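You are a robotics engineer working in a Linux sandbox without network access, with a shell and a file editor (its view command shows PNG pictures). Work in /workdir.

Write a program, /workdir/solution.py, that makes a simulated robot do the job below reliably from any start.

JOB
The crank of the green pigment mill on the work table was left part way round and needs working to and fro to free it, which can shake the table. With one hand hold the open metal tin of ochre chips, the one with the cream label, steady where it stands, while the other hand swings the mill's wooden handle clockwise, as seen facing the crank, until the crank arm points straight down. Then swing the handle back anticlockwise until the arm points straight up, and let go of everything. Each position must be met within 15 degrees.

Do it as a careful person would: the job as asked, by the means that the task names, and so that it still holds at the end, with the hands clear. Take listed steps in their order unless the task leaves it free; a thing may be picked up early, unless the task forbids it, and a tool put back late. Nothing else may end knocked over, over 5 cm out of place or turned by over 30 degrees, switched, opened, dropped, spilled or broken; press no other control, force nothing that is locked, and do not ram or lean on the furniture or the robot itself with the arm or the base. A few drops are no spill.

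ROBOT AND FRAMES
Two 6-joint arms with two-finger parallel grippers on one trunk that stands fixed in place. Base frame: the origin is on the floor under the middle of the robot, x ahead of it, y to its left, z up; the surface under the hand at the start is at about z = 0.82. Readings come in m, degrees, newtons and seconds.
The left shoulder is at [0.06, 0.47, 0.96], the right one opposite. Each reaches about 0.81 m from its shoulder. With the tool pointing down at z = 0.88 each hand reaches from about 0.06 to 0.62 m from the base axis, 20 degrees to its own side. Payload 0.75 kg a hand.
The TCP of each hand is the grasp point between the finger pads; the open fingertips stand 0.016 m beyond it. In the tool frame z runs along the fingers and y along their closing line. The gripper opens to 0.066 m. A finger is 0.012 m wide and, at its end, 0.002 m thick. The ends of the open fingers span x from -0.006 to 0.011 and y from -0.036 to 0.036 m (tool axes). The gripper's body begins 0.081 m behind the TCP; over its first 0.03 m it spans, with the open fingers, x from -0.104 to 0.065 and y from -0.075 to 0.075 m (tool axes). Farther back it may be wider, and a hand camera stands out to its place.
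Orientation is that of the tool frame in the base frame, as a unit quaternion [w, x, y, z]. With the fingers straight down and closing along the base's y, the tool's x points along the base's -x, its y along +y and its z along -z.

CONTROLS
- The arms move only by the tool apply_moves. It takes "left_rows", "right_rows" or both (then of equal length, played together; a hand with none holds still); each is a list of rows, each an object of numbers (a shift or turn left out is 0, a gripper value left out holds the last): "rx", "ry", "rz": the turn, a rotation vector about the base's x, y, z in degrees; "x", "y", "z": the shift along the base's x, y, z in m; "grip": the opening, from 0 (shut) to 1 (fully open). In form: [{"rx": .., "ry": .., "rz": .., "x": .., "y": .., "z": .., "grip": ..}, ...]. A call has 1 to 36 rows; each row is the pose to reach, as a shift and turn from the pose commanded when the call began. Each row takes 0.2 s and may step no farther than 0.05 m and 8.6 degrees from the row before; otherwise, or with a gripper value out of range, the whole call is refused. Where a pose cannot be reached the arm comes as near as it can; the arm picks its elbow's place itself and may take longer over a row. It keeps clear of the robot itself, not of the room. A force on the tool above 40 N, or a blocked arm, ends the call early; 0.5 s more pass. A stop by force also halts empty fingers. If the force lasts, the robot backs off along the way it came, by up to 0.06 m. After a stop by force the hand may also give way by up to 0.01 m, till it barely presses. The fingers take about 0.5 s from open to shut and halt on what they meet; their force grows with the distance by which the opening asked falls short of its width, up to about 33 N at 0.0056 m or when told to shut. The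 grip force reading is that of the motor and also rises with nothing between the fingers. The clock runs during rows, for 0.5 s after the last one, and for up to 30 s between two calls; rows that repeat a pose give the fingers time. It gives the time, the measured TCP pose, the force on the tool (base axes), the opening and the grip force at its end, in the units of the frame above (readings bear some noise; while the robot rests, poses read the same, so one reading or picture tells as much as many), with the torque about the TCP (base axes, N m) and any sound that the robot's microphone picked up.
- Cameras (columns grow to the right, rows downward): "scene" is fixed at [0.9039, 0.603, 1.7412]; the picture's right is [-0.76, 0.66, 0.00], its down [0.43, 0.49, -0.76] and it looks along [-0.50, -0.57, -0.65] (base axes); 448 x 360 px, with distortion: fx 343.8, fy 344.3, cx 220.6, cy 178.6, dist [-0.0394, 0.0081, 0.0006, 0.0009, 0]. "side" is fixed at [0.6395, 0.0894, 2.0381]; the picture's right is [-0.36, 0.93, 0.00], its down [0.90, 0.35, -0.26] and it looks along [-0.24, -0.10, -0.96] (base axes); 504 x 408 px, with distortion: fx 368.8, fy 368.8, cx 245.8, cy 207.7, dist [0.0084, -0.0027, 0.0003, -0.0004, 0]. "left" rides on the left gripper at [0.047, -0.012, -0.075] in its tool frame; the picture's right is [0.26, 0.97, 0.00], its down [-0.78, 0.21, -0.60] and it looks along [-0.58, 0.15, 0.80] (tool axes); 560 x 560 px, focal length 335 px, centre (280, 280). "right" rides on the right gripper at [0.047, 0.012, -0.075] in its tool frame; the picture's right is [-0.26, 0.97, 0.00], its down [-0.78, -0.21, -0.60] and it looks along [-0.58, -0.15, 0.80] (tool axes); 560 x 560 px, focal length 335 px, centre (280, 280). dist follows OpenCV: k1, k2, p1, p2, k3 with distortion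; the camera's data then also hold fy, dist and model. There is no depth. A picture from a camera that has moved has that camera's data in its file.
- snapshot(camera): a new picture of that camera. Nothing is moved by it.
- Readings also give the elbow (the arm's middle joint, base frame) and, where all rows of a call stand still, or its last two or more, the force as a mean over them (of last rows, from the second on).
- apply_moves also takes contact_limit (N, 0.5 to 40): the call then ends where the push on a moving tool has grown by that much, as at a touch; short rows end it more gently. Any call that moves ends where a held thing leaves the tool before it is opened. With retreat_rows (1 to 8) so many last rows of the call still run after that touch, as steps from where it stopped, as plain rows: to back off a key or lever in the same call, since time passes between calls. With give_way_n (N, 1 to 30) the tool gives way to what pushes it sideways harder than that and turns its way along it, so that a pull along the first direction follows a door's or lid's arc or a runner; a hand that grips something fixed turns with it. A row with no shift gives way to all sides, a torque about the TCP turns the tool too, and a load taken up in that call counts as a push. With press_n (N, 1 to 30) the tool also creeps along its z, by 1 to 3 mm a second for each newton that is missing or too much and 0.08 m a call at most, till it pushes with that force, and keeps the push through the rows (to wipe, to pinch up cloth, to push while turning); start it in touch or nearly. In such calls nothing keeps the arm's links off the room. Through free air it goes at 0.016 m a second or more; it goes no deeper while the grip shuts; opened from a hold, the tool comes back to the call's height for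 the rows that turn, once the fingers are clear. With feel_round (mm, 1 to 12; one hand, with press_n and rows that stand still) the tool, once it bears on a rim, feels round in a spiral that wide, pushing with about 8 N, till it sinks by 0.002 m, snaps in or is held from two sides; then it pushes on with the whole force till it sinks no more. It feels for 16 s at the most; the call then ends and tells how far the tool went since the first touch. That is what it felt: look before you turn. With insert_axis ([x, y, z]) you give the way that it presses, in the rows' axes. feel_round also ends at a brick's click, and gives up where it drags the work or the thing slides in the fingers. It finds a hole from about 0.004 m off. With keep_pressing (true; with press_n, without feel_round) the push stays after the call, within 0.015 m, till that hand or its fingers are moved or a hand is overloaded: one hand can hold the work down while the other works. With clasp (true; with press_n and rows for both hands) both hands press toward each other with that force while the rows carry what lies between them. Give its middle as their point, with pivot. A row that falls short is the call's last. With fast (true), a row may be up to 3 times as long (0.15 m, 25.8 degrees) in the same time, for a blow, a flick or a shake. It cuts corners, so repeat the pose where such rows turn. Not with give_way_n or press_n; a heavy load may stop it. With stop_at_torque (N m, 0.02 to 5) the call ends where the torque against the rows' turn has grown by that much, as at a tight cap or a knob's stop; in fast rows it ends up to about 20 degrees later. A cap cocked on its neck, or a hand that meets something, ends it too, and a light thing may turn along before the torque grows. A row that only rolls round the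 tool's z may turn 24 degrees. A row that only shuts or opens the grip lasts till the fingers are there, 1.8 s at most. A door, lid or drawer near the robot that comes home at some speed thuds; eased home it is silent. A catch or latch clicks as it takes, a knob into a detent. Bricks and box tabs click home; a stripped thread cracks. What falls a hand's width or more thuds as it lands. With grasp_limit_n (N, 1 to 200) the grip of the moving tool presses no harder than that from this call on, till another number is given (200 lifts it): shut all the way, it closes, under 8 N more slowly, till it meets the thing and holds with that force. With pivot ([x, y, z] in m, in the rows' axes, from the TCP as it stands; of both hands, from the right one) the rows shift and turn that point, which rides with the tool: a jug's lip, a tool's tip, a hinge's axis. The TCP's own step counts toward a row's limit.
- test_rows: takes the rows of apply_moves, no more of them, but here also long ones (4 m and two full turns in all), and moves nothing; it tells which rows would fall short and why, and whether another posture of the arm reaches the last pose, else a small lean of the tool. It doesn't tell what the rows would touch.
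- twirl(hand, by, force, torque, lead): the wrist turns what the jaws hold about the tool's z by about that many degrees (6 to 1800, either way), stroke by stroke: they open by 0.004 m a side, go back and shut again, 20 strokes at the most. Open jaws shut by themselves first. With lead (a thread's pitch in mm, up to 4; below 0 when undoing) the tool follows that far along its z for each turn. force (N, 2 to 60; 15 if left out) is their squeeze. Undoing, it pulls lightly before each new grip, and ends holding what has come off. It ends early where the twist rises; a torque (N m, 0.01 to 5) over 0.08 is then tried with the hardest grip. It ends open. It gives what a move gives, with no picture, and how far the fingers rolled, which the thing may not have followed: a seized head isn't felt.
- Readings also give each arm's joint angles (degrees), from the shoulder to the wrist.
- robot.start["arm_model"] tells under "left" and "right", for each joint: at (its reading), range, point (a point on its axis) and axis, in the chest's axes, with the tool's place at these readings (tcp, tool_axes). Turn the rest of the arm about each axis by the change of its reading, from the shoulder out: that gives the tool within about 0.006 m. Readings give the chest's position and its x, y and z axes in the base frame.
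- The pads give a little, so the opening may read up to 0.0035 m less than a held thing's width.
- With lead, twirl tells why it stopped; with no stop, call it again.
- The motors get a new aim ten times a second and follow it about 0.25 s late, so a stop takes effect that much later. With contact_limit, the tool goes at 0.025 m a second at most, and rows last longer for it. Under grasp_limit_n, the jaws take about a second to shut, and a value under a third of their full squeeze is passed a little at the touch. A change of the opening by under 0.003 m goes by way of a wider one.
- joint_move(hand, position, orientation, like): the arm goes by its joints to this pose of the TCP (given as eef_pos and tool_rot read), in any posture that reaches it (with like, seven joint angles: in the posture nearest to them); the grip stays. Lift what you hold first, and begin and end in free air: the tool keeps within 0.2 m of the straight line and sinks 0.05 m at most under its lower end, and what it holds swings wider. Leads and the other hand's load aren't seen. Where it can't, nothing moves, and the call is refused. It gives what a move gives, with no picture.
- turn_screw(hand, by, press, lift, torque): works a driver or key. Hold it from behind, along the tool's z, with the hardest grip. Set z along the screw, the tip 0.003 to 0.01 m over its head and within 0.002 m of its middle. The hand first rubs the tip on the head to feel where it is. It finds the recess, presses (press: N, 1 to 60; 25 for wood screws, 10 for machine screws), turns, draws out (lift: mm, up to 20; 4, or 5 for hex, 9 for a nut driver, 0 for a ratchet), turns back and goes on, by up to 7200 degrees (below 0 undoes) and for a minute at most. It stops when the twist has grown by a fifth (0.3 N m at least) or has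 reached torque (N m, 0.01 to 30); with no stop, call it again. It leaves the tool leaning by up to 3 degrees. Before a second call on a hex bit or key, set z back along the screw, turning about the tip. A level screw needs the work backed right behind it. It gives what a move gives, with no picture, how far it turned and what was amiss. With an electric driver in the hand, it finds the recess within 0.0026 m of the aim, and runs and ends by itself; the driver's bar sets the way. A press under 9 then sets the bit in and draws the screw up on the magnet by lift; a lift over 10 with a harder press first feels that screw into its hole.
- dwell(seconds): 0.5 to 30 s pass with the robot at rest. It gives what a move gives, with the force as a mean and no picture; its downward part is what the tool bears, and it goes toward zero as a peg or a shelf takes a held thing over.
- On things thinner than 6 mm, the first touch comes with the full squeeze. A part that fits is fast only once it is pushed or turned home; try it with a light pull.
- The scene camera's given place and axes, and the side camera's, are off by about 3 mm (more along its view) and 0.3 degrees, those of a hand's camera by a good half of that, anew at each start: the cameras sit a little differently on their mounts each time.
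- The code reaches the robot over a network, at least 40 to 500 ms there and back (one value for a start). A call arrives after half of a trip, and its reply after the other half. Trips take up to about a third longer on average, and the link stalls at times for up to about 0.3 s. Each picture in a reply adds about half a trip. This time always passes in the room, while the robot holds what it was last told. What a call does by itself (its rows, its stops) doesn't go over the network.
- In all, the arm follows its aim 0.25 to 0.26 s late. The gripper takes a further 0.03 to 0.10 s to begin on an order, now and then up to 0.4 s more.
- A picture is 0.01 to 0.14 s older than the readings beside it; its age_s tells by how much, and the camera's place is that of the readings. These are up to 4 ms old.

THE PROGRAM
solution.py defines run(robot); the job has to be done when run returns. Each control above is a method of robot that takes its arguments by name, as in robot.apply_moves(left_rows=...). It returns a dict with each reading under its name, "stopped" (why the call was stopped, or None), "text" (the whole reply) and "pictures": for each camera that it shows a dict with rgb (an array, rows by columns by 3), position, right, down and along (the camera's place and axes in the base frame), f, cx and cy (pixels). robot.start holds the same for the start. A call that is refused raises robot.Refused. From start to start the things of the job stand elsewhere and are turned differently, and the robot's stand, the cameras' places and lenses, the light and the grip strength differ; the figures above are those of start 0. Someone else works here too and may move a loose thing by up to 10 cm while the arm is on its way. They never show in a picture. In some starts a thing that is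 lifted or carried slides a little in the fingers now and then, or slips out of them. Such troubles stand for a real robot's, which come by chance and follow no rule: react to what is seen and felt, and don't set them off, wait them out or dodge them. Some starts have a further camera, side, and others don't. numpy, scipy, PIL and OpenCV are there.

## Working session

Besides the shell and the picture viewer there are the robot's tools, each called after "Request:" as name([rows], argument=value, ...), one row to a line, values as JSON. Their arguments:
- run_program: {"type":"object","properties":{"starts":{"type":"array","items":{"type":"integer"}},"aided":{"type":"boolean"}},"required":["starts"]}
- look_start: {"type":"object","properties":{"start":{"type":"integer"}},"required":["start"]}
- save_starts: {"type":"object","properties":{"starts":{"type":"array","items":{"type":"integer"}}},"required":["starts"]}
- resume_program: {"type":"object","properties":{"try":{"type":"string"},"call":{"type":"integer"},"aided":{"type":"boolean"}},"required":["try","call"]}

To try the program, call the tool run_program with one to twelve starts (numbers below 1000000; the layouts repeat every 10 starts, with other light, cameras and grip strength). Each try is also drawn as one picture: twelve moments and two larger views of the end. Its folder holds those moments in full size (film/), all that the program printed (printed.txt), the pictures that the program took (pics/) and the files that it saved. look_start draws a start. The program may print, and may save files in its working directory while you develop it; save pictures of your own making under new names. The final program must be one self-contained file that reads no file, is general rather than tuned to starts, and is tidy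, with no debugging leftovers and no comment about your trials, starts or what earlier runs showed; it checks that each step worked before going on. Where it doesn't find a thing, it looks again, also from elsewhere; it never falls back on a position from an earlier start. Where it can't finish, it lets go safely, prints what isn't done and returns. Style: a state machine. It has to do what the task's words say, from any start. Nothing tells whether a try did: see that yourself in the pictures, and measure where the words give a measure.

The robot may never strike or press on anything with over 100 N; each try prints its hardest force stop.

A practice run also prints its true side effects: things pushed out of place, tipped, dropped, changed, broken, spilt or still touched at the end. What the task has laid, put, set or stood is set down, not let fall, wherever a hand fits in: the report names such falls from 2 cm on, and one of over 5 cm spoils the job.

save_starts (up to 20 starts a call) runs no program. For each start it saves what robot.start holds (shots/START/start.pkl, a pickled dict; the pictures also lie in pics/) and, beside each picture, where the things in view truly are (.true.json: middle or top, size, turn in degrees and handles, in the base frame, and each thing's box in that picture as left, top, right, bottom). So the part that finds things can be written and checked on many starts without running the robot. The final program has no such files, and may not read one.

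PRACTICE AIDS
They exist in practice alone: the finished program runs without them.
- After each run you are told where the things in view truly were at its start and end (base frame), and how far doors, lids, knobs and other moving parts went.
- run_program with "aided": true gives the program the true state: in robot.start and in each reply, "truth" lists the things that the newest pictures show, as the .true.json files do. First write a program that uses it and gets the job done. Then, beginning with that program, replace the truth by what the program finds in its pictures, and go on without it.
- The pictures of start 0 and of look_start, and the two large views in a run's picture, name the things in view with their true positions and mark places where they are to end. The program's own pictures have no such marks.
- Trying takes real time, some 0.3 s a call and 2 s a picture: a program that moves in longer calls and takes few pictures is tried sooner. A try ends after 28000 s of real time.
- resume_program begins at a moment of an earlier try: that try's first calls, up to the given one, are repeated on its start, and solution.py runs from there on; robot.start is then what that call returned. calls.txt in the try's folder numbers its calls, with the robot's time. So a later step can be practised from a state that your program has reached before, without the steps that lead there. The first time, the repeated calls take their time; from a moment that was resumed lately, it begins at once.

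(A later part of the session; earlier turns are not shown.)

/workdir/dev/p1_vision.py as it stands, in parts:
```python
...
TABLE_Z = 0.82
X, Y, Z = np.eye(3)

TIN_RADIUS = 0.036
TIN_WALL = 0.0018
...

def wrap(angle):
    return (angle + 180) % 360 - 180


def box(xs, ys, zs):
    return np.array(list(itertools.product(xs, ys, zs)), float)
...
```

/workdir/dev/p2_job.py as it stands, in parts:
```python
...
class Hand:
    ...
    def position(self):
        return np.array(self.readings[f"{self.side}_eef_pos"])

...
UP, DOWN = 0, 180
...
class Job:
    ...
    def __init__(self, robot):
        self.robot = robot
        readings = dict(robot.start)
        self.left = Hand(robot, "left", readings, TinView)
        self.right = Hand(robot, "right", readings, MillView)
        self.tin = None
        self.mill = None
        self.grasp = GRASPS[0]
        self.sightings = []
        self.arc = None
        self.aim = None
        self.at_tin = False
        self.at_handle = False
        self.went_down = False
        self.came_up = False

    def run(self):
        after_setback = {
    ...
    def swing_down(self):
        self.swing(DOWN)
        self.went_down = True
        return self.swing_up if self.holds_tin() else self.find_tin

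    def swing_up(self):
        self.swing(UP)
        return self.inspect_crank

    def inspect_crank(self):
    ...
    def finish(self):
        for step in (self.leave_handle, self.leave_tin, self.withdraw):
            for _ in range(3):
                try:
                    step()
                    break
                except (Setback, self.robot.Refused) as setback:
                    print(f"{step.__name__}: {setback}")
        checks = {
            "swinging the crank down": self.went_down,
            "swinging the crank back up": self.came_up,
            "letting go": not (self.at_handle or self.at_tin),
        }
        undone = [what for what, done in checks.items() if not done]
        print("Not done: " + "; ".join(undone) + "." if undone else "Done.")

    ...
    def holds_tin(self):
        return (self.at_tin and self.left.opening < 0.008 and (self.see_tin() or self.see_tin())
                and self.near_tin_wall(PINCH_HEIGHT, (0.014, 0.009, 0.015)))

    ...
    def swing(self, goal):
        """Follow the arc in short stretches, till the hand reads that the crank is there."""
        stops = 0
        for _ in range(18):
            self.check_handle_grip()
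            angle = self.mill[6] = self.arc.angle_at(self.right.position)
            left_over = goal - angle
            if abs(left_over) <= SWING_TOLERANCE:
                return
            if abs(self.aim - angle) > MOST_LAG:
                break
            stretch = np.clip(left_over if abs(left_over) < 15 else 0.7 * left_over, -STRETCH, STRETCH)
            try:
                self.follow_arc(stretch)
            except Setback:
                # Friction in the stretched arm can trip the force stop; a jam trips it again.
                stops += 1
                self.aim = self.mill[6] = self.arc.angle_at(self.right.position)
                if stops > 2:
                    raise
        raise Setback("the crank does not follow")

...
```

```bash
cd /workdir/dev; python3 - <<'EOF'
def edit(f,*pairs):
    s=open(f).read()
    for a,b in pairs:
        assert s.count(a)==1,(a,s.count(a))
        s=s.replace(a,b)
    open(f,'w').write(s)
edit('p2_job.py',
('''        self.came_up = False
''','''        self.came_up = False
        self.kept_tin = True
'''),
('''        return self.swing_up if self.holds_tin() else self.find_tin
''','''        if self.holds_tin():
            return self.swing_up
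        self.kept_tin = False
        return self.find_tin
'''),
('''        self.swing(UP)
''','''        self.swing(UP)
        self.kept_tin = self.kept_tin and self.holds_tin()
'''),
('''            "letting go"''','''            "holding the tin through both swings": self.kept_tin and self.came_up,
            "letting go"'''),
("a jam trips it again.","a jam keeps tripping it."))
EOF
cat p1_vision.py p2_job.py > ../solution.py; cd ..; python3 -m pyflakes solution.py 2>&1 | head; python3 -c "import solution"; awk 'length>120{print FILENAME": "FNR}' solution.py; grep -nE "open\(|pickle|truth|start [0-9]|trial|debug|TEST" solution.py; python3 - <<'EOF'
import ast,re
s=open('/workdir/solution.py').read(); t=ast.parse(s)
names={n.name for n in ast.walk(t) if isinstance(n,(ast.FunctionDef,ast.ClassDef))}|{n.id for n in ast.walk(t) if isinstance(n,ast.Name) and isinstance(n.ctx,ast.Store)}
print('unused:',[n for n in names if len(re.findall(r'\b%s\b'%n,s))<2])
EOF
wc -l solution.py; sed -n '285,420p' solution.py
```

```text
python3.13: No module named pyflakes
3:The arms' readings are several degrees off the truth, so each hand finds its thing
unused: ['HOPPER', 'POST', '__len__', 'wrap']
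862 solution.py
    counts = np.bincount(outline.part, minlength=len(parts))
    return Fit(hits.sum() / (len(hits) + 10), pose, np.bincount(outline.part, hits, len(parts)) / (counts + 1))


def best_of(fits, count=1):
    return sorted(fits, key=lambda fit: -fit.score)[:count]


def polish(view, shape, fit, spread):
    """Shake a fit out of side minima by small tilts."""
    tilts = np.eye(len(spread))[3:6]
    for size in (6, 3, 1.5):
        shaken = [fit.pose, *(fit.pose + size * tilts), *(fit.pose - size * tilts)]
        fit, = best_of([fit] + [refine(view, shape, pose, spread) for pose in shaken])
    return fit


MILL_SPREAD = np.array([0.03, 0.03, 0.03, 6, 6, 6, 20])
LEAST_MILL_SCORE = 0.5
SURE_MILL_SCORE = 0.64


def shows_crank(fit):
    return fit.support[[CAP, HANDLE]].max() > 0.75 * fit.score and fit.support[ARM] > 0.45 * fit.score


def is_mill(view, fit, with_crank):
    """The edges are in place, and the body is greener than the handle or the name plate."""
    if fit.score < LEAST_MILL_SCORE or (with_crank and not shows_crank(fit)):
        return False
    colours = view.colours(mill_shape(fit.pose))
    if len(colours[BODY]) < 100:
        return False
    body = np.median(colours[BODY], axis=0)
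    return any(len(colours[part]) > 30 and np.median(colours[part][:, channel]) > body[channel] + 4
               for part, channel in ((CAP, 1), (NAME_PLATE, 2)))


def fit_mill(view, poses):
    fit, = best_of(refine(view, mill_shape, pose, MILL_SPREAD) for pose in poses)
    return polish(view, mill_shape, fit, MILL_SPREAD)


def search_mill(view, guesses):
    """Find the mill near any of the guessed poses, with its crank at any angle."""
    slid = best_of((slide(view, bare_mill_shape, guess, 50) for guess in guesses), 8)
    bare, = best_of(refine(view, bare_mill_shape, fit.pose, MILL_SPREAD[:6]) for fit in slid)
    cranks = [slide(view, lambda pose: mill_shape(pose)[:NAME_PLATE], np.r_[bare.pose, angle], 8)
              for angle in range(-90, 270, 5)]
    return fit_mill(view, [np.r_[bare.pose, fit.pose[6]] for fit in best_of(cranks, 6)])


def track_mill(view, pose, with_crank):
    """Find the mill again after a move of the hand."""
    guesses = [pose + np.r_[depth * X, 0, 0, 0, 0] for depth in (-0.01, 0, 0.01)]
    fit = fit_mill(view, [pose] + [slide(view, mill_shape, guess, 40).pose for guess in guesses])
    if fit.score > SURE_MILL_SCORE and is_mill(view, fit, with_crank):
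        return fit
    return best_of([fit, search_mill(view, [guess[:6] for guess in guesses])])[0]


TIN_SPREAD = np.array([0.03, 0.03, 0.03, 2, 2, 1])
LEAST_TIN_SCORE = 0.55


def is_tin(view, fit):
    """A bright rim of the tin's size and height, round a dark, ochre-brown inside."""
    if fit.score < LEAST_TIN_SCORE or abs(fit.pose[2] - TABLE_Z - TIN_HEIGHT) > 0.04:
        return False
    inside, = view.colours(tin_shape(fit.pose))
    light, red, yellow = np.median(inside, axis=0)
    return light < 40 and yellow > max(red, 2)


def rim_guesses(view, height):
    """Poses of the best rings of about the tin's size in a level plane at that height."""
    cell = 0.002
    xs, ys = np.arange(0.1, 0.75, cell), np.arange(-0.15, 0.85, cell)
    grid = np.dstack(np.broadcast_arrays(xs[:, None], ys[None], height))
    pixels = view.project(grid)
    light = sample(view.lab[..., 0], pixels)
    seen = sample(view.fingers, pixels, cv2.BORDER_CONSTANT) == 0
    dark = np.clip((55 - cv2.blur(light, (21, 21))) / 30, 0, 1)
    gx, gy = gradients(light)
    scale = seen / np.sqrt(gx * gx + gy * gy + (2 * EDGE_CONTRAST) ** 2)
    dy, dx = np.mgrid[-24:25, -24:25] * cell
    distance = np.hypot(dx, dy)
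    guesses = []
    for size in np.linspace(0.88, 1.12, 7):
        radius = size * (TIN_RADIUS - TIN_WALL)
        ring = np.exp(-((distance - radius) / cell) ** 2)
        ring /= ring.sum() * radius
        response = dark * (cv2.filter2D(gx * scale, -1, ring * dx) + cv2.filter2D(gy * scale, -1, ring * dy))
        for _ in range(3):
            column, row = cv2.minMaxLoc(response)[3]
            guesses.append(np.r_[view.origin + (grid[row, column] - view.origin) / size, 0, 0, 0])
            cv2.circle(response, (column, row), 10, 0, -1)
    return guesses


def search_tin(view, last_seen):
    """The best fit that passes for the tin, near where it was or anywhere else, or None."""
    if last_seen is None:
        guesses = rim_guesses(view, TABLE_Z + TIN_HEIGHT)
    else:
        guesses = rim_guesses(view, last_seen[2]) + [
            slide(view, tin_shape, last_seen + np.r_[rise * Z, 0, 0, 0], 45).pose for rise in (0, 0.004)]
    fits = best_of((refine(view, tin_shape, guess, TIN_SPREAD) for guess in guesses), 8)
    polished = (polish(view, tin_shape, fit, TIN_SPREAD) for fit in fits)
    return next((fit for fit in itertools.chain(fits, polished) if is_tin(view, fit)), None)


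# ----------------------------------------------------------------------------- motion

class Setback(Exception):
    """A step did not work out."""


class Hand:
    """One arm with its gripper and camera. All poses are as the readings give them."""

    MAX_ROWS = 36
    FRICTION_N = 20
    YIELD_PER_N = 0.0002
    LEAST_SPARE_REACH = 0.028
    LEAST_WRIST_BEND = 9

    def __init__(self, robot, side, readings, view_type):
        self.robot, self.side, self.readings, self.view_type = robot, side, readings, view_type
        model = robot.start["arm_model"][side]
        shoulder, elbow, wrist = np.array(model["point"])[[1, 3, 5]]
        self.shoulder = readings["chest position"] + shoulder @ np.array(readings["chest axes"])
        self.arm_length = np.linalg.norm(elbow - shoulder) + np.linalg.norm(wrist - elbow)
        self.hand_length = np.linalg.norm(model["tcp"] - wrist)

    @property
```

```bash
cd /workdir; sed -n '468,860p' solution.py
```

```text
    def grip(self, *openings):
        self.send([{"grip": float(opening)} for opening in openings])


def hand_axes(dip):
    """The fingers point ahead, dipped below the level by that angle, and close along y."""
    return turn((90 + dip) * Y)


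Grasp = namedtuple("Grasp", "slant depth lead")
GRIP_RADIUS = CRANK_RADIUS - 0.003


def in_mill_frame(grasp, angle):
    """The hand's pose on the handle at that crank angle.

    The handle doesn't spin on its arm, so the hand rolls with the crank. It slants
    toward the shaft's line and its roll leads the crank's, both of which keep the
    wide body of the gripper clear of what lies on the table.
    """
    position = turn(angle * X) @ [grasp.depth, 0, GRIP_RADIUS]
    return position, turn((angle + grasp.lead - DOWN) * X) @ hand_axes(grasp.slant)


def way_off(angle):
    """From the handle to the free place in front of it; from low down it also rises."""
    return turn(angle * X) @ [-0.068, 0, 0.035 * min(0, np.cos(np.radians(angle)))]


def way_back(angle):
    """From the handle to where the whole mill is in view, well above the table."""
    return np.array([-0.1, 0, np.interp(angle, (45, 90), (0, 0.04))])


def at_mill(mill, grasp, angle, offset=0.0):
    """The hand's pose on the handle, or offset from it, for a mill seen at that pose."""
    position, rotation = in_mill_frame(grasp, angle)
    axes = turn(mill[3:6])
    return mill[:3] + axes @ (position + offset), axes @ rotation


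class Arc:
    """The poses that the hand must read while it truly follows the handle.

    The readings' error changes as the wrist rolls. Sightings of the mill at several
    rolls give that change, and the sighting at the handle itself anchors it.
    """

    def __init__(self, grasp, sightings, anchor):
        self.grasp = grasp
        self.weights = np.linalg.lstsq([self.terms(angle) for angle, _ in sightings],
                                       [offset for _, offset in sightings], rcond=None)[0]
        angle, offset = anchor
        self.weights[0] += offset - self.terms(angle) @ self.weights

    @staticmethod
    def sighting(angle, mill, hand_position):
        """What a pose in the mill's frame lacks to be the reading, at that roll."""
        truly = turn(mill[3:6]).T @ (hand_position - mill[:3])
        return angle, np.r_[hand_position - truly, mill[3:6]]

    @staticmethod
    def terms(angle):
        return np.array([1, np.cos(np.radians(angle)), np.sin(np.radians(angle))])

    def pose(self, angle):
        offset = self.terms(angle) @ self.weights
        position, rotation = in_mill_frame(self.grasp, angle)
        return position + offset[:3], turn(offset[3:]) @ rotation

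    def angle_at(self, position):
        return min(np.arange(UP - 30, DOWN + 30, 0.5), key=lambda a: np.linalg.norm(self.pose(a)[0] - position))


# -------------------------------------------------------------------------------- job

UP, DOWN = 0, 180
STRETCH = 24
MOST_LAG = 42
SWING_TOLERANCE = 3
FINAL_TOLERANCE = 9
GRASPS = [Grasp(25, -0.09, 18), Grasp(21, -0.097, 18), Grasp(27, -0.09, 0), Grasp(17, -0.1, 18)]
REVERSAL_SAG = 0.012
HANDLE_OPENINGS = (0.015, 0.028)

TIN_GRIP_OPENING = 0.62
PAD_OFFSET = 0.003
HOVER_HEIGHT = 0.05
PINCH_HEIGHT = -0.012
PINCH_RADIUS = TIN_RADIUS - 0.0025
TIN_LOOKOUTS = [(0.28, 0.27), (0.4, 0.22), (0.4, 0.45), (0.26, 0.1), (0.26, 0.5), (0.4, 0.1), (0.35, 0.65)]

MAX_VISITS = 5


class Job:
    """The state machine. Each state is a method that returns the next state, or None."""

    def __init__(self, robot):
        self.robot = robot
        readings = dict(robot.start)
        self.left = Hand(robot, "left", readings, TinView)
        self.right = Hand(robot, "right", readings, MillView)
        self.tin = None
        self.mill = None
        self.grasp = GRASPS[0]
        self.sightings = []
        self.arc = None
        self.aim = None
        self.at_tin = False
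        self.at_handle = False
        self.went_down = False
        self.came_up = False
        self.kept_tin = True

    def run(self):
        after_setback = {
            self.find_mill: self.find_mill,
            self.choose_grasp: self.find_mill,
            self.survey_swing: self.find_mill,
            self.find_tin: self.find_tin,
            self.hover_over_tin: self.find_tin,
            self.pinch_tin: self.find_tin,
            self.line_up_with_handle: self.survey_swing,
            self.grip_handle: self.inspect_crank,
            self.swing_down: self.inspect_crank,
            self.swing_up: self.inspect_crank,
            self.inspect_crank: self.inspect_crank,
        }
        visits = Counter()
        state = self.find_mill
        while state is not None:
            visits[state] += 1
            if visits[state] > MAX_VISITS:
                print(f"Giving up at {state.__name__}.")
                state = self.finish
            try:
                state = state()
            except (Setback, self.robot.Refused) as setback:
                print(f"{state.__name__}: {setback}")
                state = after_setback.get(state)

    # States

    def find_mill(self):
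        self.leave_handle()
        ahead = self.right.position[1]
        for aside in (0, 0.07, -0.07, 0.18, -0.18):
            self.right.go(np.array([0.45, ahead + aside, TABLE_Z + 0.3]), hand_axes(45))
            view = self.right.look()
            pivots = box(np.arange(0.66, 0.95, 0.04), ahead + aside + np.array([-0.09, 0, 0.09]),
                         [TABLE_Z + PIVOT_HEIGHT])
            fit = search_mill(view, [np.r_[pivot, roll * X] for pivot in pivots for roll in (-4, 0, 4)])
            if is_mill(view, fit, with_crank=True):
                self.mill = fit.pose
                return self.choose_grasp
        raise Setback("the mill is not in sight")

    def choose_grasp(self):
        """From close by, take the first grasp that the arm can keep all through the swing."""
        if not self.look_from_front(DOWN):
            raise Setback("the mill is not where it seemed to be")
        self.grasp = next(filter(self.is_workable, GRASPS), GRASPS[-1])
        return self.survey_swing

    def survey_swing(self):
        """Go through the swing in free air, to learn how the readings err along it."""
        self.leave_handle()
        self.sightings = []
        for angle in np.linspace(DOWN, UP, 5):
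            if self.look_from_front(angle):
                self.sightings.append(Arc.sighting(angle, self.mill, self.right.position))
        if len(self.sightings) < 4:
            raise Setback("lost sight of the mill")
        return self.line_up_with_handle if self.holds_tin() else self.find_tin

    def find_tin(self):
        self.leave_handle()
        self.leave_tin()
        self.tin = None
        for x, y in TIN_LOOKOUTS:
            self.left.go(np.array([x, y, TABLE_Z + 0.34]), hand_axes(90))
            if self.see_tin():
                return self.hover_over_tin
        raise Setback("the tin is not in sight")

    def hover_over_tin(self):
        self.left.go(*self.at_tin_wall(0.11))
        self.left.grip(TIN_GRIP_OPENING)
        for _ in range(7):
            if not self.see_tin():
                raise Setback("the tin is no longer where it was")
            if self.near_tin_wall(HOVER_HEIGHT, (0.007, 0.006, 0.012)):
                return self.pinch_tin
            self.left.go(*self.at_tin_wall(HOVER_HEIGHT), pace=0.02)
        raise Setback("the hand does not settle over the tin")

    def pinch_tin(self):
        """The tin is wider than the gripper opens, so one finger goes inside its wall."""
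        self.at_tin = True
        for _ in range(6):
            self.left.go(*self.at_tin_wall(PINCH_HEIGHT), pace=0.012)
            if not (self.see_tin() and self.near_tin_wall(PINCH_HEIGHT, (0.018, 0.014, 0.04))):
                raise Setback("the tin's wall is not between the fingers")
            if self.near_tin_wall(PINCH_HEIGHT, (0.003, 0.002, 0.006)):
                break
        self.left.grip(0.45, 0.3, 0.2, 0.12, 0.06, 0, 0)
        if not self.holds_tin():
            raise Setback("the fingers missed the tin's wall")
        return self.line_up_with_handle

    def line_up_with_handle(self):
        if not UP - 15 < self.mill[6] < DOWN + 15:
            raise Setback("the crank stands outside the wrist's range")
        seen = self.look_from_front(self.mill[6], with_crank=True)
        for _ in range(7):
            if not seen:
                raise Setback("lost sight of the handle")
            position, rotation = at_mill(self.mill, self.grasp, self.mill[6], way_off(self.mill[6]))
            if not self.correction(position, (0.01, 0.006, 0.007)).any():
                return self.grip_handle if self.holds_tin() else self.find_tin
            self.right.go(position, rotation, pace=0.02)
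            seen = self.see_mill(with_crank=True)
        raise Setback("the hand does not settle in front of the handle")

    def grip_handle(self):
        self.at_handle = True
        position, rotation = at_mill(self.mill, self.grasp, self.mill[6])
        shift = position - self.right.position
        for _ in range(4):
            self.right.go(self.right.position + shift, rotation, pace=0.012)
            if not self.see_mill():
                raise Setback("the handle is not between the fingers")
            position, rotation = at_mill(self.mill, self.grasp, self.mill[6])
            shift = self.correction(position, (0.007, 0.004, 0.005))
            if not shift.any():
                break
        self.aim = self.mill[6]
        self.arc = Arc(self.grasp, self.sightings, Arc.sighting(self.aim, self.mill, self.right.position))
        self.right.grip(0.7, 0.5, 0.35, 0, 0)
        self.check_handle_grip()
        return self.swing_up if self.went_down else self.swing_down

    def swing_down(self):
        self.swing(DOWN)
        self.went_down = True
        if self.holds_tin():
            return self.swing_up
        self.kept_tin = False
        return self.find_tin

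    def swing_up(self):
        self.swing(UP)
        self.kept_tin = self.kept_tin and self.holds_tin()
        return self.inspect_crank

    def inspect_crank(self):
        """Let go of the handle and see where the crank has come to rest."""
        self.leave_handle()
        if not self.look_from_front(self.mill[6], with_crank=True):
            raise Setback("the crank is not in sight")
        self.came_up = self.went_down and abs(self.mill[6] - UP) < FINAL_TOLERANCE
        return self.finish if self.came_up else self.line_up_with_handle

    def finish(self):
        for step in (self.leave_handle, self.leave_tin, self.withdraw):
            for _ in range(3):
                try:
                    step()
                    break
                except (Setback, self.robot.Refused) as setback:
                    print(f"{step.__name__}: {setback}")
        checks = {
            "swinging the crank down": self.went_down,
            "swinging the crank back up": self.came_up,
            "holding the tin through both swings": self.kept_tin and self.came_up,
            "letting go": not (self.at_handle or self.at_tin),
        }
        undone = [what for what, done in checks.items() if not done]
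        print("Not done: " + "; ".join(undone) + "." if undone else "Done.")

    # The tin

    def see_tin(self):
        fit = search_tin(self.left.look(), self.tin)
        if fit is not None:
            self.tin = fit.pose
        return fit is not None

    def at_tin_wall(self, height):
        """The pose astride the tin's wall, with the fingers closing across the line of reach."""
        dx, dy, _ = self.tin[:3] - self.left.shoulder
        axes = turn(self.tin[3:6]) @ turn(np.degrees(np.arctan2(dy, dx)) * Z)
        return self.tin[:3] + axes @ [PAD_OFFSET, -PINCH_RADIUS, height], axes @ hand_axes(90)

    def near_tin_wall(self, height, limits):
        """Whether the hand is that near its pose at the wall, along each of the tool's axes."""
        miss = (self.at_tin_wall(height)[0] - self.left.position) @ self.left.rotation
        return (abs(miss) < limits).all()

    def holds_tin(self):
        return (self.at_tin and self.left.opening < 0.008 and (self.see_tin() or self.see_tin())
                and self.near_tin_wall(PINCH_HEIGHT, (0.014, 0.009, 0.015)))

    def leave_tin(self):
        if self.at_tin:
            self.left.grip(TIN_GRIP_OPENING, TIN_GRIP_OPENING)
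            if self.left.opening < 0.025:
                raise Setback("the left fingers did not open")
            self.left.go(self.left.position + 0.09 * Z, pace=0.015)
            self.at_tin = False

    # The crank

    def see_mill(self, with_crank=False):
        view = self.right.look()
        fit = track_mill(view, self.mill, with_crank)
        seen = is_mill(view, fit, with_crank)
        if seen:
            self.mill = fit.pose
        return seen

    def look_from_front(self, angle, with_crank=False):
        """Look at the mill, rolled as for that crank angle; if need be, also from either side."""
        for aside in (0, 0.025, -0.025):
            self.right.go(*at_mill(self.mill, self.grasp, angle, way_back(angle) + aside * Y))
            if self.see_mill(with_crank):
                return True
        return False

    def is_workable(self, grasp):
        poses = (in_mill_frame(grasp, angle) for angle in np.linspace(UP, DOWN, 7))
        return all(self.right.is_at_ease(self.mill[:3] + position, rotation) for position, rotation in poses)

    def correction(self, position, limits):
        """The right hand's way there: along the handle, across the crank arm and along it.

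        Parts within their limits are left out, since needless small moves upset the soft joints.
        """
        axes = turn(self.mill[3:6]) @ turn(self.mill[6] * X)
        miss = (position - self.right.position) @ axes
        return axes @ np.where(abs(miss) < limits, 0, miss)

    def check_handle_grip(self):
        if not HANDLE_OPENINGS[0] < self.right.opening < HANDLE_OPENINGS[1]:
            raise Setback("the fingers do not hold the handle")

    def swing(self, goal):
        """Follow the arc in short stretches, till the hand reads that the crank is there."""
        stops = 0
        for _ in range(18):
            self.check_handle_grip()
            angle = self.mill[6] = self.arc.angle_at(self.right.position)
            left_over = goal - angle
            if abs(left_over) <= SWING_TOLERANCE:
                return
            if abs(self.aim - angle) > MOST_LAG:
                break
            stretch = np.clip(left_over if abs(left_over) < 15 else 0.7 * left_over, -STRETCH, STRETCH)
            try:
                self.follow_arc(stretch)
            except Setback:
                # Friction in the stretched arm can trip the force stop; a jam keeps tripping it.
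                stops += 1
                self.aim = self.mill[6] = self.arc.angle_at(self.right.position)
                if stops > 2:
                    raise
        raise Setback("the crank does not follow")

    def follow_arc(self, stretch):
        origin, origin_rotation = self.arc.pose(self.aim)
        moves = []
        for share in np.linspace(0, 1, int(abs(stretch) / 5) + 2)[1:]:
            position, rotation = self.arc.pose(self.aim + share * stretch)
            moves.append(np.r_[position - origin + share * self.right.relief(),
                               turn_vector(rotation @ origin_rotation.T)])
        self.right.play(moves)
        self.aim += stretch

    def leave_handle(self):
        if self.at_handle:
            self.right.grip(1, 1)
            if self.right.opening < 0.045:
                raise Setback("the right fingers did not open")
            way = turn(self.mill[3:6]) @ way_off(self.mill[6]) + REVERSAL_SAG * Z
            self.right.go(self.right.position + way, pace=0.015)
            self.at_handle = False

    def withdraw(self):
        self.right.go(self.right.position - 0.06 * X + 0.03 * Z)
        self.left.go(np.r_[self.left.position[:2], TABLE_Z + 0.26])
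```

```bash
cd /workdir/dev; python3 - <<'EOF'
def edit(f,*pairs):
    s=open(f).read()
    for a,b in pairs:
        assert s.count(a)==1,(a,s.count(a))
        s=s.replace(a,b)
    open(f,'w').write(s)
edit('p1_vision.py',
('''def wrap(angle):
    return (angle + 180) % 360 - 180


''',''),
("X, Y, Z = np.eye(3)\n","X, Y, Z = np.eye(3)\nUP, DOWN = 0, 180\n"))
edit('p2_job.py',
("UP, DOWN = 0, 180\n",""),
("ahead = self.right.position[1]",'ahead = self.robot.start["right_eef_pos"][1]'))
EOF
cat p1_vision.py p2_job.py > ../solution.py; cd ..; python3 -c "import solution"; md5sum solution.py; tail -5 solution.py
```

```text
4beebc45263059d38f243712f6b1c48f  solution.py
        self.left.go(np.r_[self.left.position[:2], TABLE_Z + 0.26])


def run(robot):
    Job(robot).run()
```

Request:
run_program(starts=[31410,52721,7732,90843,16154,428565,6376,74187,250998,83509,611236,47319])

```text
start 31410: the program ran to its end; ended at 102 s after 59 calls; force stops 0; side effects: none; picture: runs/018_start31410/film.png
truly, at the start (base frame, m): ochre tin middle [0.343, 0.271, 0.862], turned 39.0 degrees; mill crank middle [0.726, -0.3, 1.032], turned to 45.0 degrees (shut 0.0, open 360.0); pigment jar middle [0.56, 0.563, 0.843], turned 85.0 degrees
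truly, at the end (base frame, m): ochre tin middle [0.342, 0.274, 0.862], turned 42.0 degrees; mill crank middle [0.726, -0.261, 1.049], turned to 0.5 degrees (shut 0.0, open 360.0); pestle middle [0.56, -0.154, 0.839], turned -78.0 degrees; kitchen scale tare button middle [0.526, 0.255, 0.839], slid to -0.0 (shut 0.0, open 0.002); mortar middle [0.6, 0.026, 0.865], turned -90.0 degrees; kitchen scale middle [0.615, 0.306, 0.829], turned -93.0 degrees; teaspoon middle [0.61, 0.161, 0.827], turned 2.0 degrees
truly, parts that move: mill crank turns from 0 (shut) to 360 (open) degrees: 45 at the start, 0.5 to 177.7 on the way, 0.5 at the end; kitchen scale tare button slides from 0 (shut) to 2 (open) mm: -0 at the start, -0 to -0 on the way, -0 at the end
Done.

start 52721: the program ran to its end; ended at 95 s after 64 calls; force stops 0; side effects: none; picture: runs/018_start52721/film.png
truly, at the start (base frame, m): ochre tin middle [0.442, 0.419, 0.862], turned -6.0 degrees; mill crank middle [0.726, -0.3, 1.032], turned to 45.0 degrees (shut 0.0, open 360.0); pigment jar middle [0.56, 0.563, 0.843], turned 85.0 degrees
truly, at the end (base frame, m): ochre tin middle [0.444, 0.418, 0.862], turned -10.0 degrees; mill crank middle [0.726, -0.26, 1.049], turned to -0.1 degrees (shut 0.0, open 360.0); kitchen scale tare button middle [0.526, 0.271, 0.839], slid to -0.0 (shut 0.0, open 0.002); pestle middle [0.56, -0.138, 0.839], turned -78.0 degrees; kitchen scale middle [0.615, 0.322, 0.829], turned -93.0 degrees; pigment jar middle [0.598, 0.521, 0.843], turned 170.0 degrees; pigment jar middle [0.56, 0.563, 0.843], turned 85.0 degrees; pigment jar middle [0.638, 0.482, 0.843], turned -50.0 degrees; pigment jar middle [0.63, 0.567, 0.843], turned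 -110.0 degrees; pigment jar middle [0.671, 0.528, 0.843], turned -70.0 degrees; pigment jar middle [0.594, 0.61, 0.843], turned -70.0 degrees; pigment jar middle [0.702, 0.481, 0.843], turned 10.0 degrees; pigment jar middle [0.551, 0.648, 0.843], turned -35.0 degrees; teaspoon middle [0.61, 0.177, 0.827], turned 2.0 degrees; mortar middle [0.6, 0.042, 0.865], turned -90.0 degrees; pigment jar middle [0.685, 0.583, 0.843], turned -150.0 degrees
truly, parts that move: mill crank turns from 0 (shut) to 360 (open) degrees: 45 at the start, -0.1 to 178.5 on the way, -0.1 at the end; kitchen scale tare button slides from 0 (shut) to 2 (open) mm: -0 at the start, -0 to -0 on the way, -0 at the end
Done.

start 7732: the program ran to its end; ended at 87 s after 65 calls; force stops 0; side effects: none; picture: runs/018_start7732/film.png
truly, at the start (base frame, m): ochre tin middle [0.347, 0.208, 0.862], turned -97.0 degrees; mill crank middle [0.726, -0.25, 1.032], turned to 45.0 degrees (shut 0.0, open 360.0); pestle middle [0.47, -0.23, 0.839], turned -78.0 degrees; mortar middle [0.51, -0.05, 0.865], turned -90.0 degrees; pigment jar middle [0.56, 0.613, 0.843], turned 85.0 degrees
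truly, at the end (base frame, m): ochre tin middle [0.347, 0.212, 0.862], turned -94.0 degrees; mill crank middle [0.726, -0.211, 1.049], turned to 0.6 degrees (shut 0.0, open 360.0); kitchen scale tare button middle [0.436, 0.18, 0.839], slid to -0.0 (shut 0.0, open 0.002); pestle middle [0.47, -0.23, 0.839], turned -78.0 degrees; mortar middle [0.51, -0.05, 0.865], turned -90.0 degrees; kitchen scale middle [0.525, 0.23, 0.829], turned -93.0 degrees; teaspoon middle [0.52, 0.085, 0.827], turned 2.0 degrees
truly, parts that move: mill crank turns from 0 (shut) to 360 (open) degrees: 45 at the start, 0.6 to 179.3 on the way, 0.6 at the end; kitchen scale tare button slides from 0 (shut) to 2 (open) mm: -0 at the start, -0 to -0 on the way, -0 at the end
Done.

start 90843: the program ran to its end; ended at 97 s after 60 calls; force stops 1, the hardest at 40 N; side effects: none; picture: runs/018_start90843/film.png
truly, at the start (base frame, m): ochre tin middle [0.342, 0.292, 0.862], turned 70.0 degrees; mill crank middle [0.726, -0.2, 1.032], turned to 45.0 degrees (shut 0.0, open 360.0); kitchen scale tare button middle [0.526, 0.323, 0.839], slid to -0.0 (shut 0.0, open 0.002); pestle middle [0.56, -0.086, 0.839], turned -78.0 degrees
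truly, at the end (base frame, m): ochre tin middle [0.345, 0.294, 0.862], turned 68.0 degrees; mill crank middle [0.726, -0.16, 1.049], turned to 0.1 degrees (shut 0.0, open 360.0); pestle middle [0.56, -0.086, 0.839], turned -78.0 degrees; kitchen scale tare button middle [0.526, 0.323, 0.839], slid to -0.0 (shut 0.0, open 0.002); mortar middle [0.6, 0.094, 0.865], turned -90.0 degrees; kitchen scale middle [0.615, 0.374, 0.829], turned -93.0 degrees; teaspoon middle [0.61, 0.229, 0.827], turned 2.0 degrees
truly, parts that move: mill crank turns from 0 (shut) to 360 (open) degrees: 45 at the start, 0.1 to 180.4 on the way, 0.1 at the end; kitchen scale tare button slides from 0 (shut) to 2 (open) mm: -0 at the start, -0 to -0 on the way, -0 at the end
Done.

start 16154: the program ran to its end; ended at 86 s after 59 calls; force stops 0; side effects: none; picture: runs/018_start16154/film.png
truly, at the start (base frame, m): ochre tin middle [0.285, 0.183, 0.862], turned 98.0 degrees; mill crank middle [0.726, -0.4, 1.032], turned to 45.0 degrees (shut 0.0, open 360.0); mortar middle [0.547, -0.2, 0.865], turned -90.0 degrees; pestle middle [0.507, -0.38, 0.839], turned -78.0 degrees; pigment jar middle [0.56, 0.463, 0.843], turned 85.0 degrees; pigment jar middle [0.551, 0.548, 0.843], turned -35.0 degrees; pigment jar middle [0.594, 0.51, 0.843], turned -70.0 degrees
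truly, at the end (base frame, m): ochre tin middle [0.286, 0.183, 0.862], turned 96.0 degrees; mill crank middle [0.726, -0.362, 1.049], turned to 1.9 degrees (shut 0.0, open 360.0); pestle middle [0.507, -0.38, 0.839], turned -78.0 degrees; mortar middle [0.547, -0.2, 0.865], turned -90.0 degrees; kitchen scale tare button middle [0.473, 0.029, 0.839], slid to -0.0 (shut 0.0, open 0.002); kitchen scale middle [0.562, 0.08, 0.829], turned -93.0 degrees; teaspoon middle [0.557, -0.065, 0.827], turned 2.0 degrees
truly, parts that move: mill crank turns from 0 (shut) to 360 (open) degrees: 45 at the start, 1.9 to 180.1 on the way, 1.9 at the end; kitchen scale tare button slides from 0 (shut) to 2 (open) mm: -0 at the start, -0 to -0 on the way, -0 at the end
Done.

start 428565: the program ran to its end; ended at 91 s after 59 calls; force stops 0; side effects: none; picture: runs/018_start428565/film.png
truly, at the start (base frame, m): ochre tin middle [0.305, 0.294, 0.862], turned 62.0 degrees; mill crank middle [0.726, -0.3, 1.032], turned to 45.0 degrees (shut 0.0, open 360.0); pestle middle [0.501, -0.28, 0.839], turned -78.0 degrees; pigment jar middle [0.56, 0.563, 0.843], turned 85.0 degrees; mortar middle [0.541, -0.1, 0.865], turned -90.0 degrees
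truly, at the end (base frame, m): ochre tin middle [0.307, 0.298, 0.862], turned 63.0 degrees; mill crank middle [0.726, -0.261, 1.049], turned to 1.2 degrees (shut 0.0, open 360.0); pestle middle [0.501, -0.28, 0.839], turned -78.0 degrees; mortar middle [0.541, -0.1, 0.865], turned -90.0 degrees; kitchen scale tare button middle [0.467, 0.129, 0.839], slid to -0.0 (shut 0.0, open 0.002); kitchen scale middle [0.556, 0.18, 0.829], turned -93.0 degrees; teaspoon middle [0.551, 0.035, 0.827], turned 2.0 degrees; paper drawer middle [0.46, 0.1, 0.703], slid to 0.0 (shut 0.0, open 0.36)
truly, parts that move: mill crank turns from 0 (shut) to 360 (open) degrees: 45 at the start, 1.2 to 178.7 on the way, 1.2 at the end; kitchen scale tare button slides from 0 (shut) to 2 (open) mm: -0 at the start, -0 to -0 on the way, -0 at the end; paper drawer slides from 0 (shut) to 360 (open) mm: 0 at the start, 0 to 0 on the way, 0 at the end
Done.

start 6376: the program ran to its end; ended at 103 s after 59 calls; force stops 0; side effects: none; picture: runs/018_start6376/film.png
truly, at the start (base frame, m): ochre tin middle [0.397, 0.154, 0.862], turned 173.0 degrees; mill crank middle [0.776, -0.25, 1.032], turned to 45.0 degrees (shut 0.0, open 360.0); pestle middle [0.516, -0.23, 0.839], turned -78.0 degrees; mortar middle [0.556, -0.05, 0.865], turned -90.0 degrees
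truly, at the end (base frame, m): ochre tin middle [0.397, 0.153, 0.862], turned 173.0 degrees; mill crank middle [0.776, -0.211, 1.049], turned to 0.7 degrees (shut 0.0, open 360.0); pestle middle [0.516, -0.23, 0.839], turned -78.0 degrees; kitchen scale tare button middle [0.482, 0.18, 0.839], slid to -0.0 (shut 0.0, open 0.002); mortar middle [0.556, -0.05, 0.865], turned -90.0 degrees; kitchen scale middle [0.571, 0.23, 0.829], turned -93.0 degrees; teaspoon middle [0.566, 0.085, 0.827], turned 2.0 degrees
truly, parts that move: mill crank turns from 0 (shut) to 360 (open) degrees: 45 at the start, 0.7 to 175.5 on the way, 0.7 at the end; kitchen scale tare button slides from 0 (shut) to 2 (open) mm: -0 at the start, -0 to -0 on the way, -0 at the end; paper drawer slides from 0 (shut) to 360 (open) mm: 0 at the start, 0 to 0 on the way, 0 at the end
Done.

start 74187: the program ran to its end; ended at 109 s after 60 calls; force stops 0; side effects: none; picture: runs/018_start74187/film.png
truly, at the start (base frame, m): ochre tin middle [0.328, 0.161, 0.862], turned -152.0 degrees; mill crank middle [0.726, -0.3, 1.032], turned to 45.0 degrees (shut 0.0, open 360.0); pestle middle [0.523, -0.28, 0.839], turned -78.0 degrees; pigment jar middle [0.56, 0.563, 0.843], turned 85.0 degrees; mortar middle [0.563, -0.1, 0.865], turned -90.0 degrees
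truly, at the end (base frame, m): ochre tin middle [0.328, 0.163, 0.862], turned -150.0 degrees; mill crank middle [0.726, -0.258, 1.049], turned to -2.4 degrees (shut 0.0, open 360.0); pestle middle [0.523, -0.28, 0.839], turned -78.0 degrees; mortar middle [0.563, -0.1, 0.865], turned -90.0 degrees; kitchen scale tare button middle [0.489, 0.13, 0.839], slid to -0.0 (shut 0.0, open 0.002); kitchen scale middle [0.578, 0.18, 0.829], turned -93.0 degrees; teaspoon middle [0.573, 0.035, 0.827], turned 2.0 degrees; paper drawer middle [0.46, 0.1, 0.703], slid to 0.0 (shut 0.0, open 0.36)
truly, parts that move: mill crank turns from 0 (shut) to 360 (open) degrees: 45 at the start, -2.4 to 181.3 on the way, -2.4 at the end; kitchen scale tare button slides from 0 (shut) to 2 (open) mm: -0 at the start, -0 to -0 on the way, -0 at the end; paper drawer slides from 0 (shut) to 360 (open) mm: 0 at the start, 0 to 0 on the way, 0 at the end
Done.

start 250998: the program ran to its end; ended at 92 s after 59 calls; force stops 0; side effects: none; picture: runs/018_start250998/film.png
truly, at the start (base frame, m): ochre tin middle [0.384, 0.25, 0.862], turned 94.0 degrees; mill crank middle [0.726, -0.2, 1.032], turned to 45.0 degrees (shut 0.0, open 360.0); pestle middle [0.56, -0.133, 0.839], turned -78.0 degrees; kitchen scale tare button middle [0.526, 0.277, 0.839], slid to -0.0 (shut 0.0, open 0.002)
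truly, at the end (base frame, m): ochre tin middle [0.387, 0.254, 0.862], turned 92.0 degrees; mill crank middle [0.726, -0.16, 1.049], turned to -0.2 degrees (shut 0.0, open 360.0); pestle middle [0.56, -0.133, 0.839], turned -78.0 degrees; kitchen scale tare button middle [0.526, 0.277, 0.839], slid to -0.0 (shut 0.0, open 0.002); mortar middle [0.6, 0.047, 0.865], turned -90.0 degrees; kitchen scale middle [0.615, 0.327, 0.829], turned -93.0 degrees; teaspoon middle [0.61, 0.182, 0.827], turned 2.0 degrees
truly, parts that move: mill crank turns from 0 (shut) to 360 (open) degrees: 45 at the start, -0.2 to 176.9 on the way, -0.2 at the end; kitchen scale tare button slides from 0 (shut) to 2 (open) mm: -0 at the start, -0 to -0 on the way, -0 at the end
Done.

start 83509: the program ran to its end; ended at 98 s after 68 calls; force stops 1, the hardest at 40 N; side effects: none; picture: runs/018_start83509/film.png
truly, at the start (base frame, m): ochre tin middle [0.368, 0.271, 0.862], turned -91.0 degrees; mill crank middle [0.776, -0.25, 1.032], turned to 45.0 degrees (shut 0.0, open 360.0)
truly, at the end (base frame, m): ochre tin middle [0.366, 0.272, 0.862], turned -88.0 degrees; mill crank middle [0.776, -0.212, 1.049], turned to 1.8 degrees (shut 0.0, open 360.0); pestle middle [0.61, -0.276, 0.839], turned -78.0 degrees; mortar middle [0.65, -0.096, 0.865], turned -90.0 degrees; kitchen scale tare button middle [0.576, 0.134, 0.839], slid to -0.0 (shut 0.0, open 0.002); teaspoon middle [0.66, 0.039, 0.827], turned 2.0 degrees; kitchen scale middle [0.665, 0.184, 0.829], turned -93.0 degrees; paper drawer middle [0.51, 0.15, 0.703], slid to 0.0 (shut 0.0, open 0.36)
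truly, parts that move: mill crank turns from 0 (shut) to 360 (open) degrees: 45 at the start, 1.8 to 174.8 on the way, 1.8 at the end; kitchen scale tare button slides from 0 (shut) to 2 (open) mm: -0 at the start, -0 to -0 on the way, -0 at the end; paper drawer slides from 0 (shut) to 360 (open) mm: 0 at the start, 0 to 0 on the way, 0 at the end
Done.

start 611236: the program ran to its end; ended at 83 s after 59 calls; force stops 0; side effects: none; picture: runs/018_start611236/film.png
truly, at the start (base frame, m): ochre tin middle [0.397, 0.154, 0.862], turned 173.0 degrees; mill crank middle [0.776, -0.25, 1.032], turned to 45.0 degrees (shut 0.0, open 360.0); pestle middle [0.516, -0.23, 0.839], turned -78.0 degrees
truly, at the end (base frame, m): ochre tin middle [0.397, 0.151, 0.862], turned 170.0 degrees; mill crank middle [0.776, -0.211, 1.049], turned to 1.4 degrees (shut 0.0, open 360.0); pestle middle [0.516, -0.23, 0.839], turned -78.0 degrees; kitchen scale tare button middle [0.482, 0.18, 0.839], slid to -0.0 (shut 0.0, open 0.002); mortar middle [0.556, -0.05, 0.865], turned -90.0 degrees; kitchen scale middle [0.571, 0.23, 0.829], turned -93.0 degrees; teaspoon middle [0.566, 0.085, 0.827], turned 2.0 degrees
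truly, parts that move: mill crank turns from 0 (shut) to 360 (open) degrees: 45 at the start, 1.4 to 175.6 on the way, 1.4 at the end; kitchen scale tare button slides from 0 (shut) to 2 (open) mm: -0 at the start, -0 to -0 on the way, -0 at the end; paper drawer slides from 0 (shut) to 360 (open) mm: 0 at the start, 0 to 0 on the way, 0 at the end
Done.

start 47319: the program ran to its end; ended at 84 s after 62 calls; force stops 0; side effects: none; picture: runs/018_start47319/film.png
truly, at the start (base frame, m): ochre tin middle [0.368, 0.271, 0.862], turned -91.0 degrees; mill crank middle [0.776, -0.25, 1.032], turned to 45.0 degrees (shut 0.0, open 360.0)
truly, at the end (base frame, m): ochre tin middle [0.37, 0.274, 0.862], turned -93.0 degrees; mill crank middle [0.776, -0.211, 1.049], turned to 0.8 degrees (shut 0.0, open 360.0); pestle middle [0.61, -0.276, 0.839], turned -78.0 degrees; mortar middle [0.65, -0.096, 0.865], turned -90.0 degrees; kitchen scale tare button middle [0.576, 0.134, 0.839], slid to -0.0 (shut 0.0, open 0.002); teaspoon middle [0.66, 0.039, 0.827], turned 2.0 degrees; kitchen scale middle [0.665, 0.184, 0.829], turned -93.0 degrees
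truly, parts that move: mill crank turns from 0 (shut) to 360 (open) degrees: 45 at the start, 0.8 to 180 on the way, 0.8 at the end; kitchen scale tare button slides from 0 (shut) to 2 (open) mm: -0 at the start, -0 to -0 on the way, -0 at the end; paper drawer slides from 0 (shut) to 360 (open) mm: 0 at the start, 0 to 0 on the way, 0 at the end
Done.
```

```bash
cd /workdir; md5sum solution.py; wc -l solution.py; for s in 90843 83509; do echo == $s; ls runs/018_start$s; cat runs/018_start$s/printed.txt; cut -c1-220 runs/018_start$s/calls.txt; done
```

```text
4beebc45263059d38f243712f6b1c48f  solution.py
858 solution.py
== 90843
calls.txt
film
film.png
pics
printed.txt
solution.py
Done.
1 2.2 s apply_moves
2 2.5 s snapshot
3 7.6 s apply_moves
4 7.8 s snapshot
5 10.1 s apply_moves
6 10.3 s snapshot
7 14.2 s apply_moves
8 14.4 s snapshot
9 18.1 s apply_moves
10 18.4 s snapshot
11 21.7 s apply_moves
12 22.0 s snapshot
13 25.5 s apply_moves
14 25.7 s snapshot
15 29.4 s apply_moves
16 29.6 s snapshot
17 32.2 s apply_moves
18 33.4 s apply_moves
19 33.6 s snapshot
20 35.7 s apply_moves
21 35.9 s snapshot
22 38.6 s apply_moves
23 38.9 s snapshot
24 42.7 s apply_moves
25 42.9 s snapshot
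26 45.7 s apply_moves
27 46.0 s snapshot
28 48.2 s apply_moves
29 48.5 s snapshot
30 50.7 s apply_moves
31 50.9 s snapshot
32 52.2 s snapshot
33 54.8 s apply_moves
34 55.0 s snapshot
35 58.0 s apply_moves
36 59.8 s apply_moves
37 61.6 s apply_moves
38 63.4 s apply_moves
39 65.2 s apply_moves
40 66.8 s apply_moves
41 68.0 s apply_moves
42 68.4 s snapshot
43 70.7 s apply_moves
44 72.5 s apply_moves
45 74.3 s apply_moves
46 76.2 s apply_moves
47 78.0 s apply_moves
48 79.9 s apply_moves
49 81.7 s apply_moves
50 83.1 s apply_moves
51 84.4 s apply_moves
52 84.7 s snapshot
53 86.5 s apply_moves
54 88.3 s apply_moves
55 89.4 s apply_moves
56 89.7 s snapshot
57 91.9 s apply_moves
58 93.9 s apply_moves
59 95.2 s apply_moves
60 96.8 s apply_moves
== 83509
calls.txt
film
film.png
pics
printed.txt
solution.py
Done.
1 2.2 s apply_moves
2 2.3 s snapshot
3 7.2 s apply_moves
4 7.4 s snapshot
5 9.6 s apply_moves
6 9.7 s snapshot
7 12.9 s apply_moves
8 13.1 s snapshot
9 16.3 s apply_moves
10 16.4 s snapshot
11 19.8 s apply_moves
12 19.9 s snapshot
13 23.3 s apply_moves
14 23.4 s snapshot
15 26.8 s apply_moves
16 26.9 s snapshot
17 29.4 s apply_moves
18 30.5 s apply_moves
19 30.6 s snapshot
20 32.7 s apply_moves
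21 32.9 s snapshot
22 35.2 s apply_moves
23 35.4 s snapshot
24 36.7 s apply_moves
25 36.9 s snapshot
26 40.4 s apply_moves
27 40.5 s snapshot
28 43.2 s apply_moves
29 43.4 s snapshot
30 45.4 s apply_moves
31 45.5 s snapshot
32 47.3 s apply_moves
33 47.4 s snapshot
34 48.5 s snapshot
35 50.9 s apply_moves
36 51.1 s snapshot
37 53.1 s apply_moves
38 53.2 s snapshot
39 55.0 s apply_moves
40 55.2 s snapshot
41 58.7 s apply_moves
42 60.4 s apply_moves
43 62.2 s apply_moves
44 64.0 s apply_moves
45 65.6 s apply_moves
46 67.3 s apply_moves
47 68.6 s apply_moves
48 69.7 s apply_moves
49 69.8 s snapshot
50 72.0 s apply_moves
51 73.7 s apply_moves
52 75.4 s apply_moves
53 77.1 s apply_moves
54 78.8 s apply_moves
55 80.6 s apply_moves
56 82.4 s apply_moves
57 84.1 s apply_moves
58 85.4 s apply_moves
59 86.5 s apply_moves
60 86.6 s snapshot
61 88.4 s apply_moves
62 90.0 s apply_moves
63 91.7 s apply_moves
64 91.8 s snapshot
65 93.6 s apply_moves
66 95.5 s apply_moves
67 96.7 s apply_moves
68 98.2 s apply_moves
```

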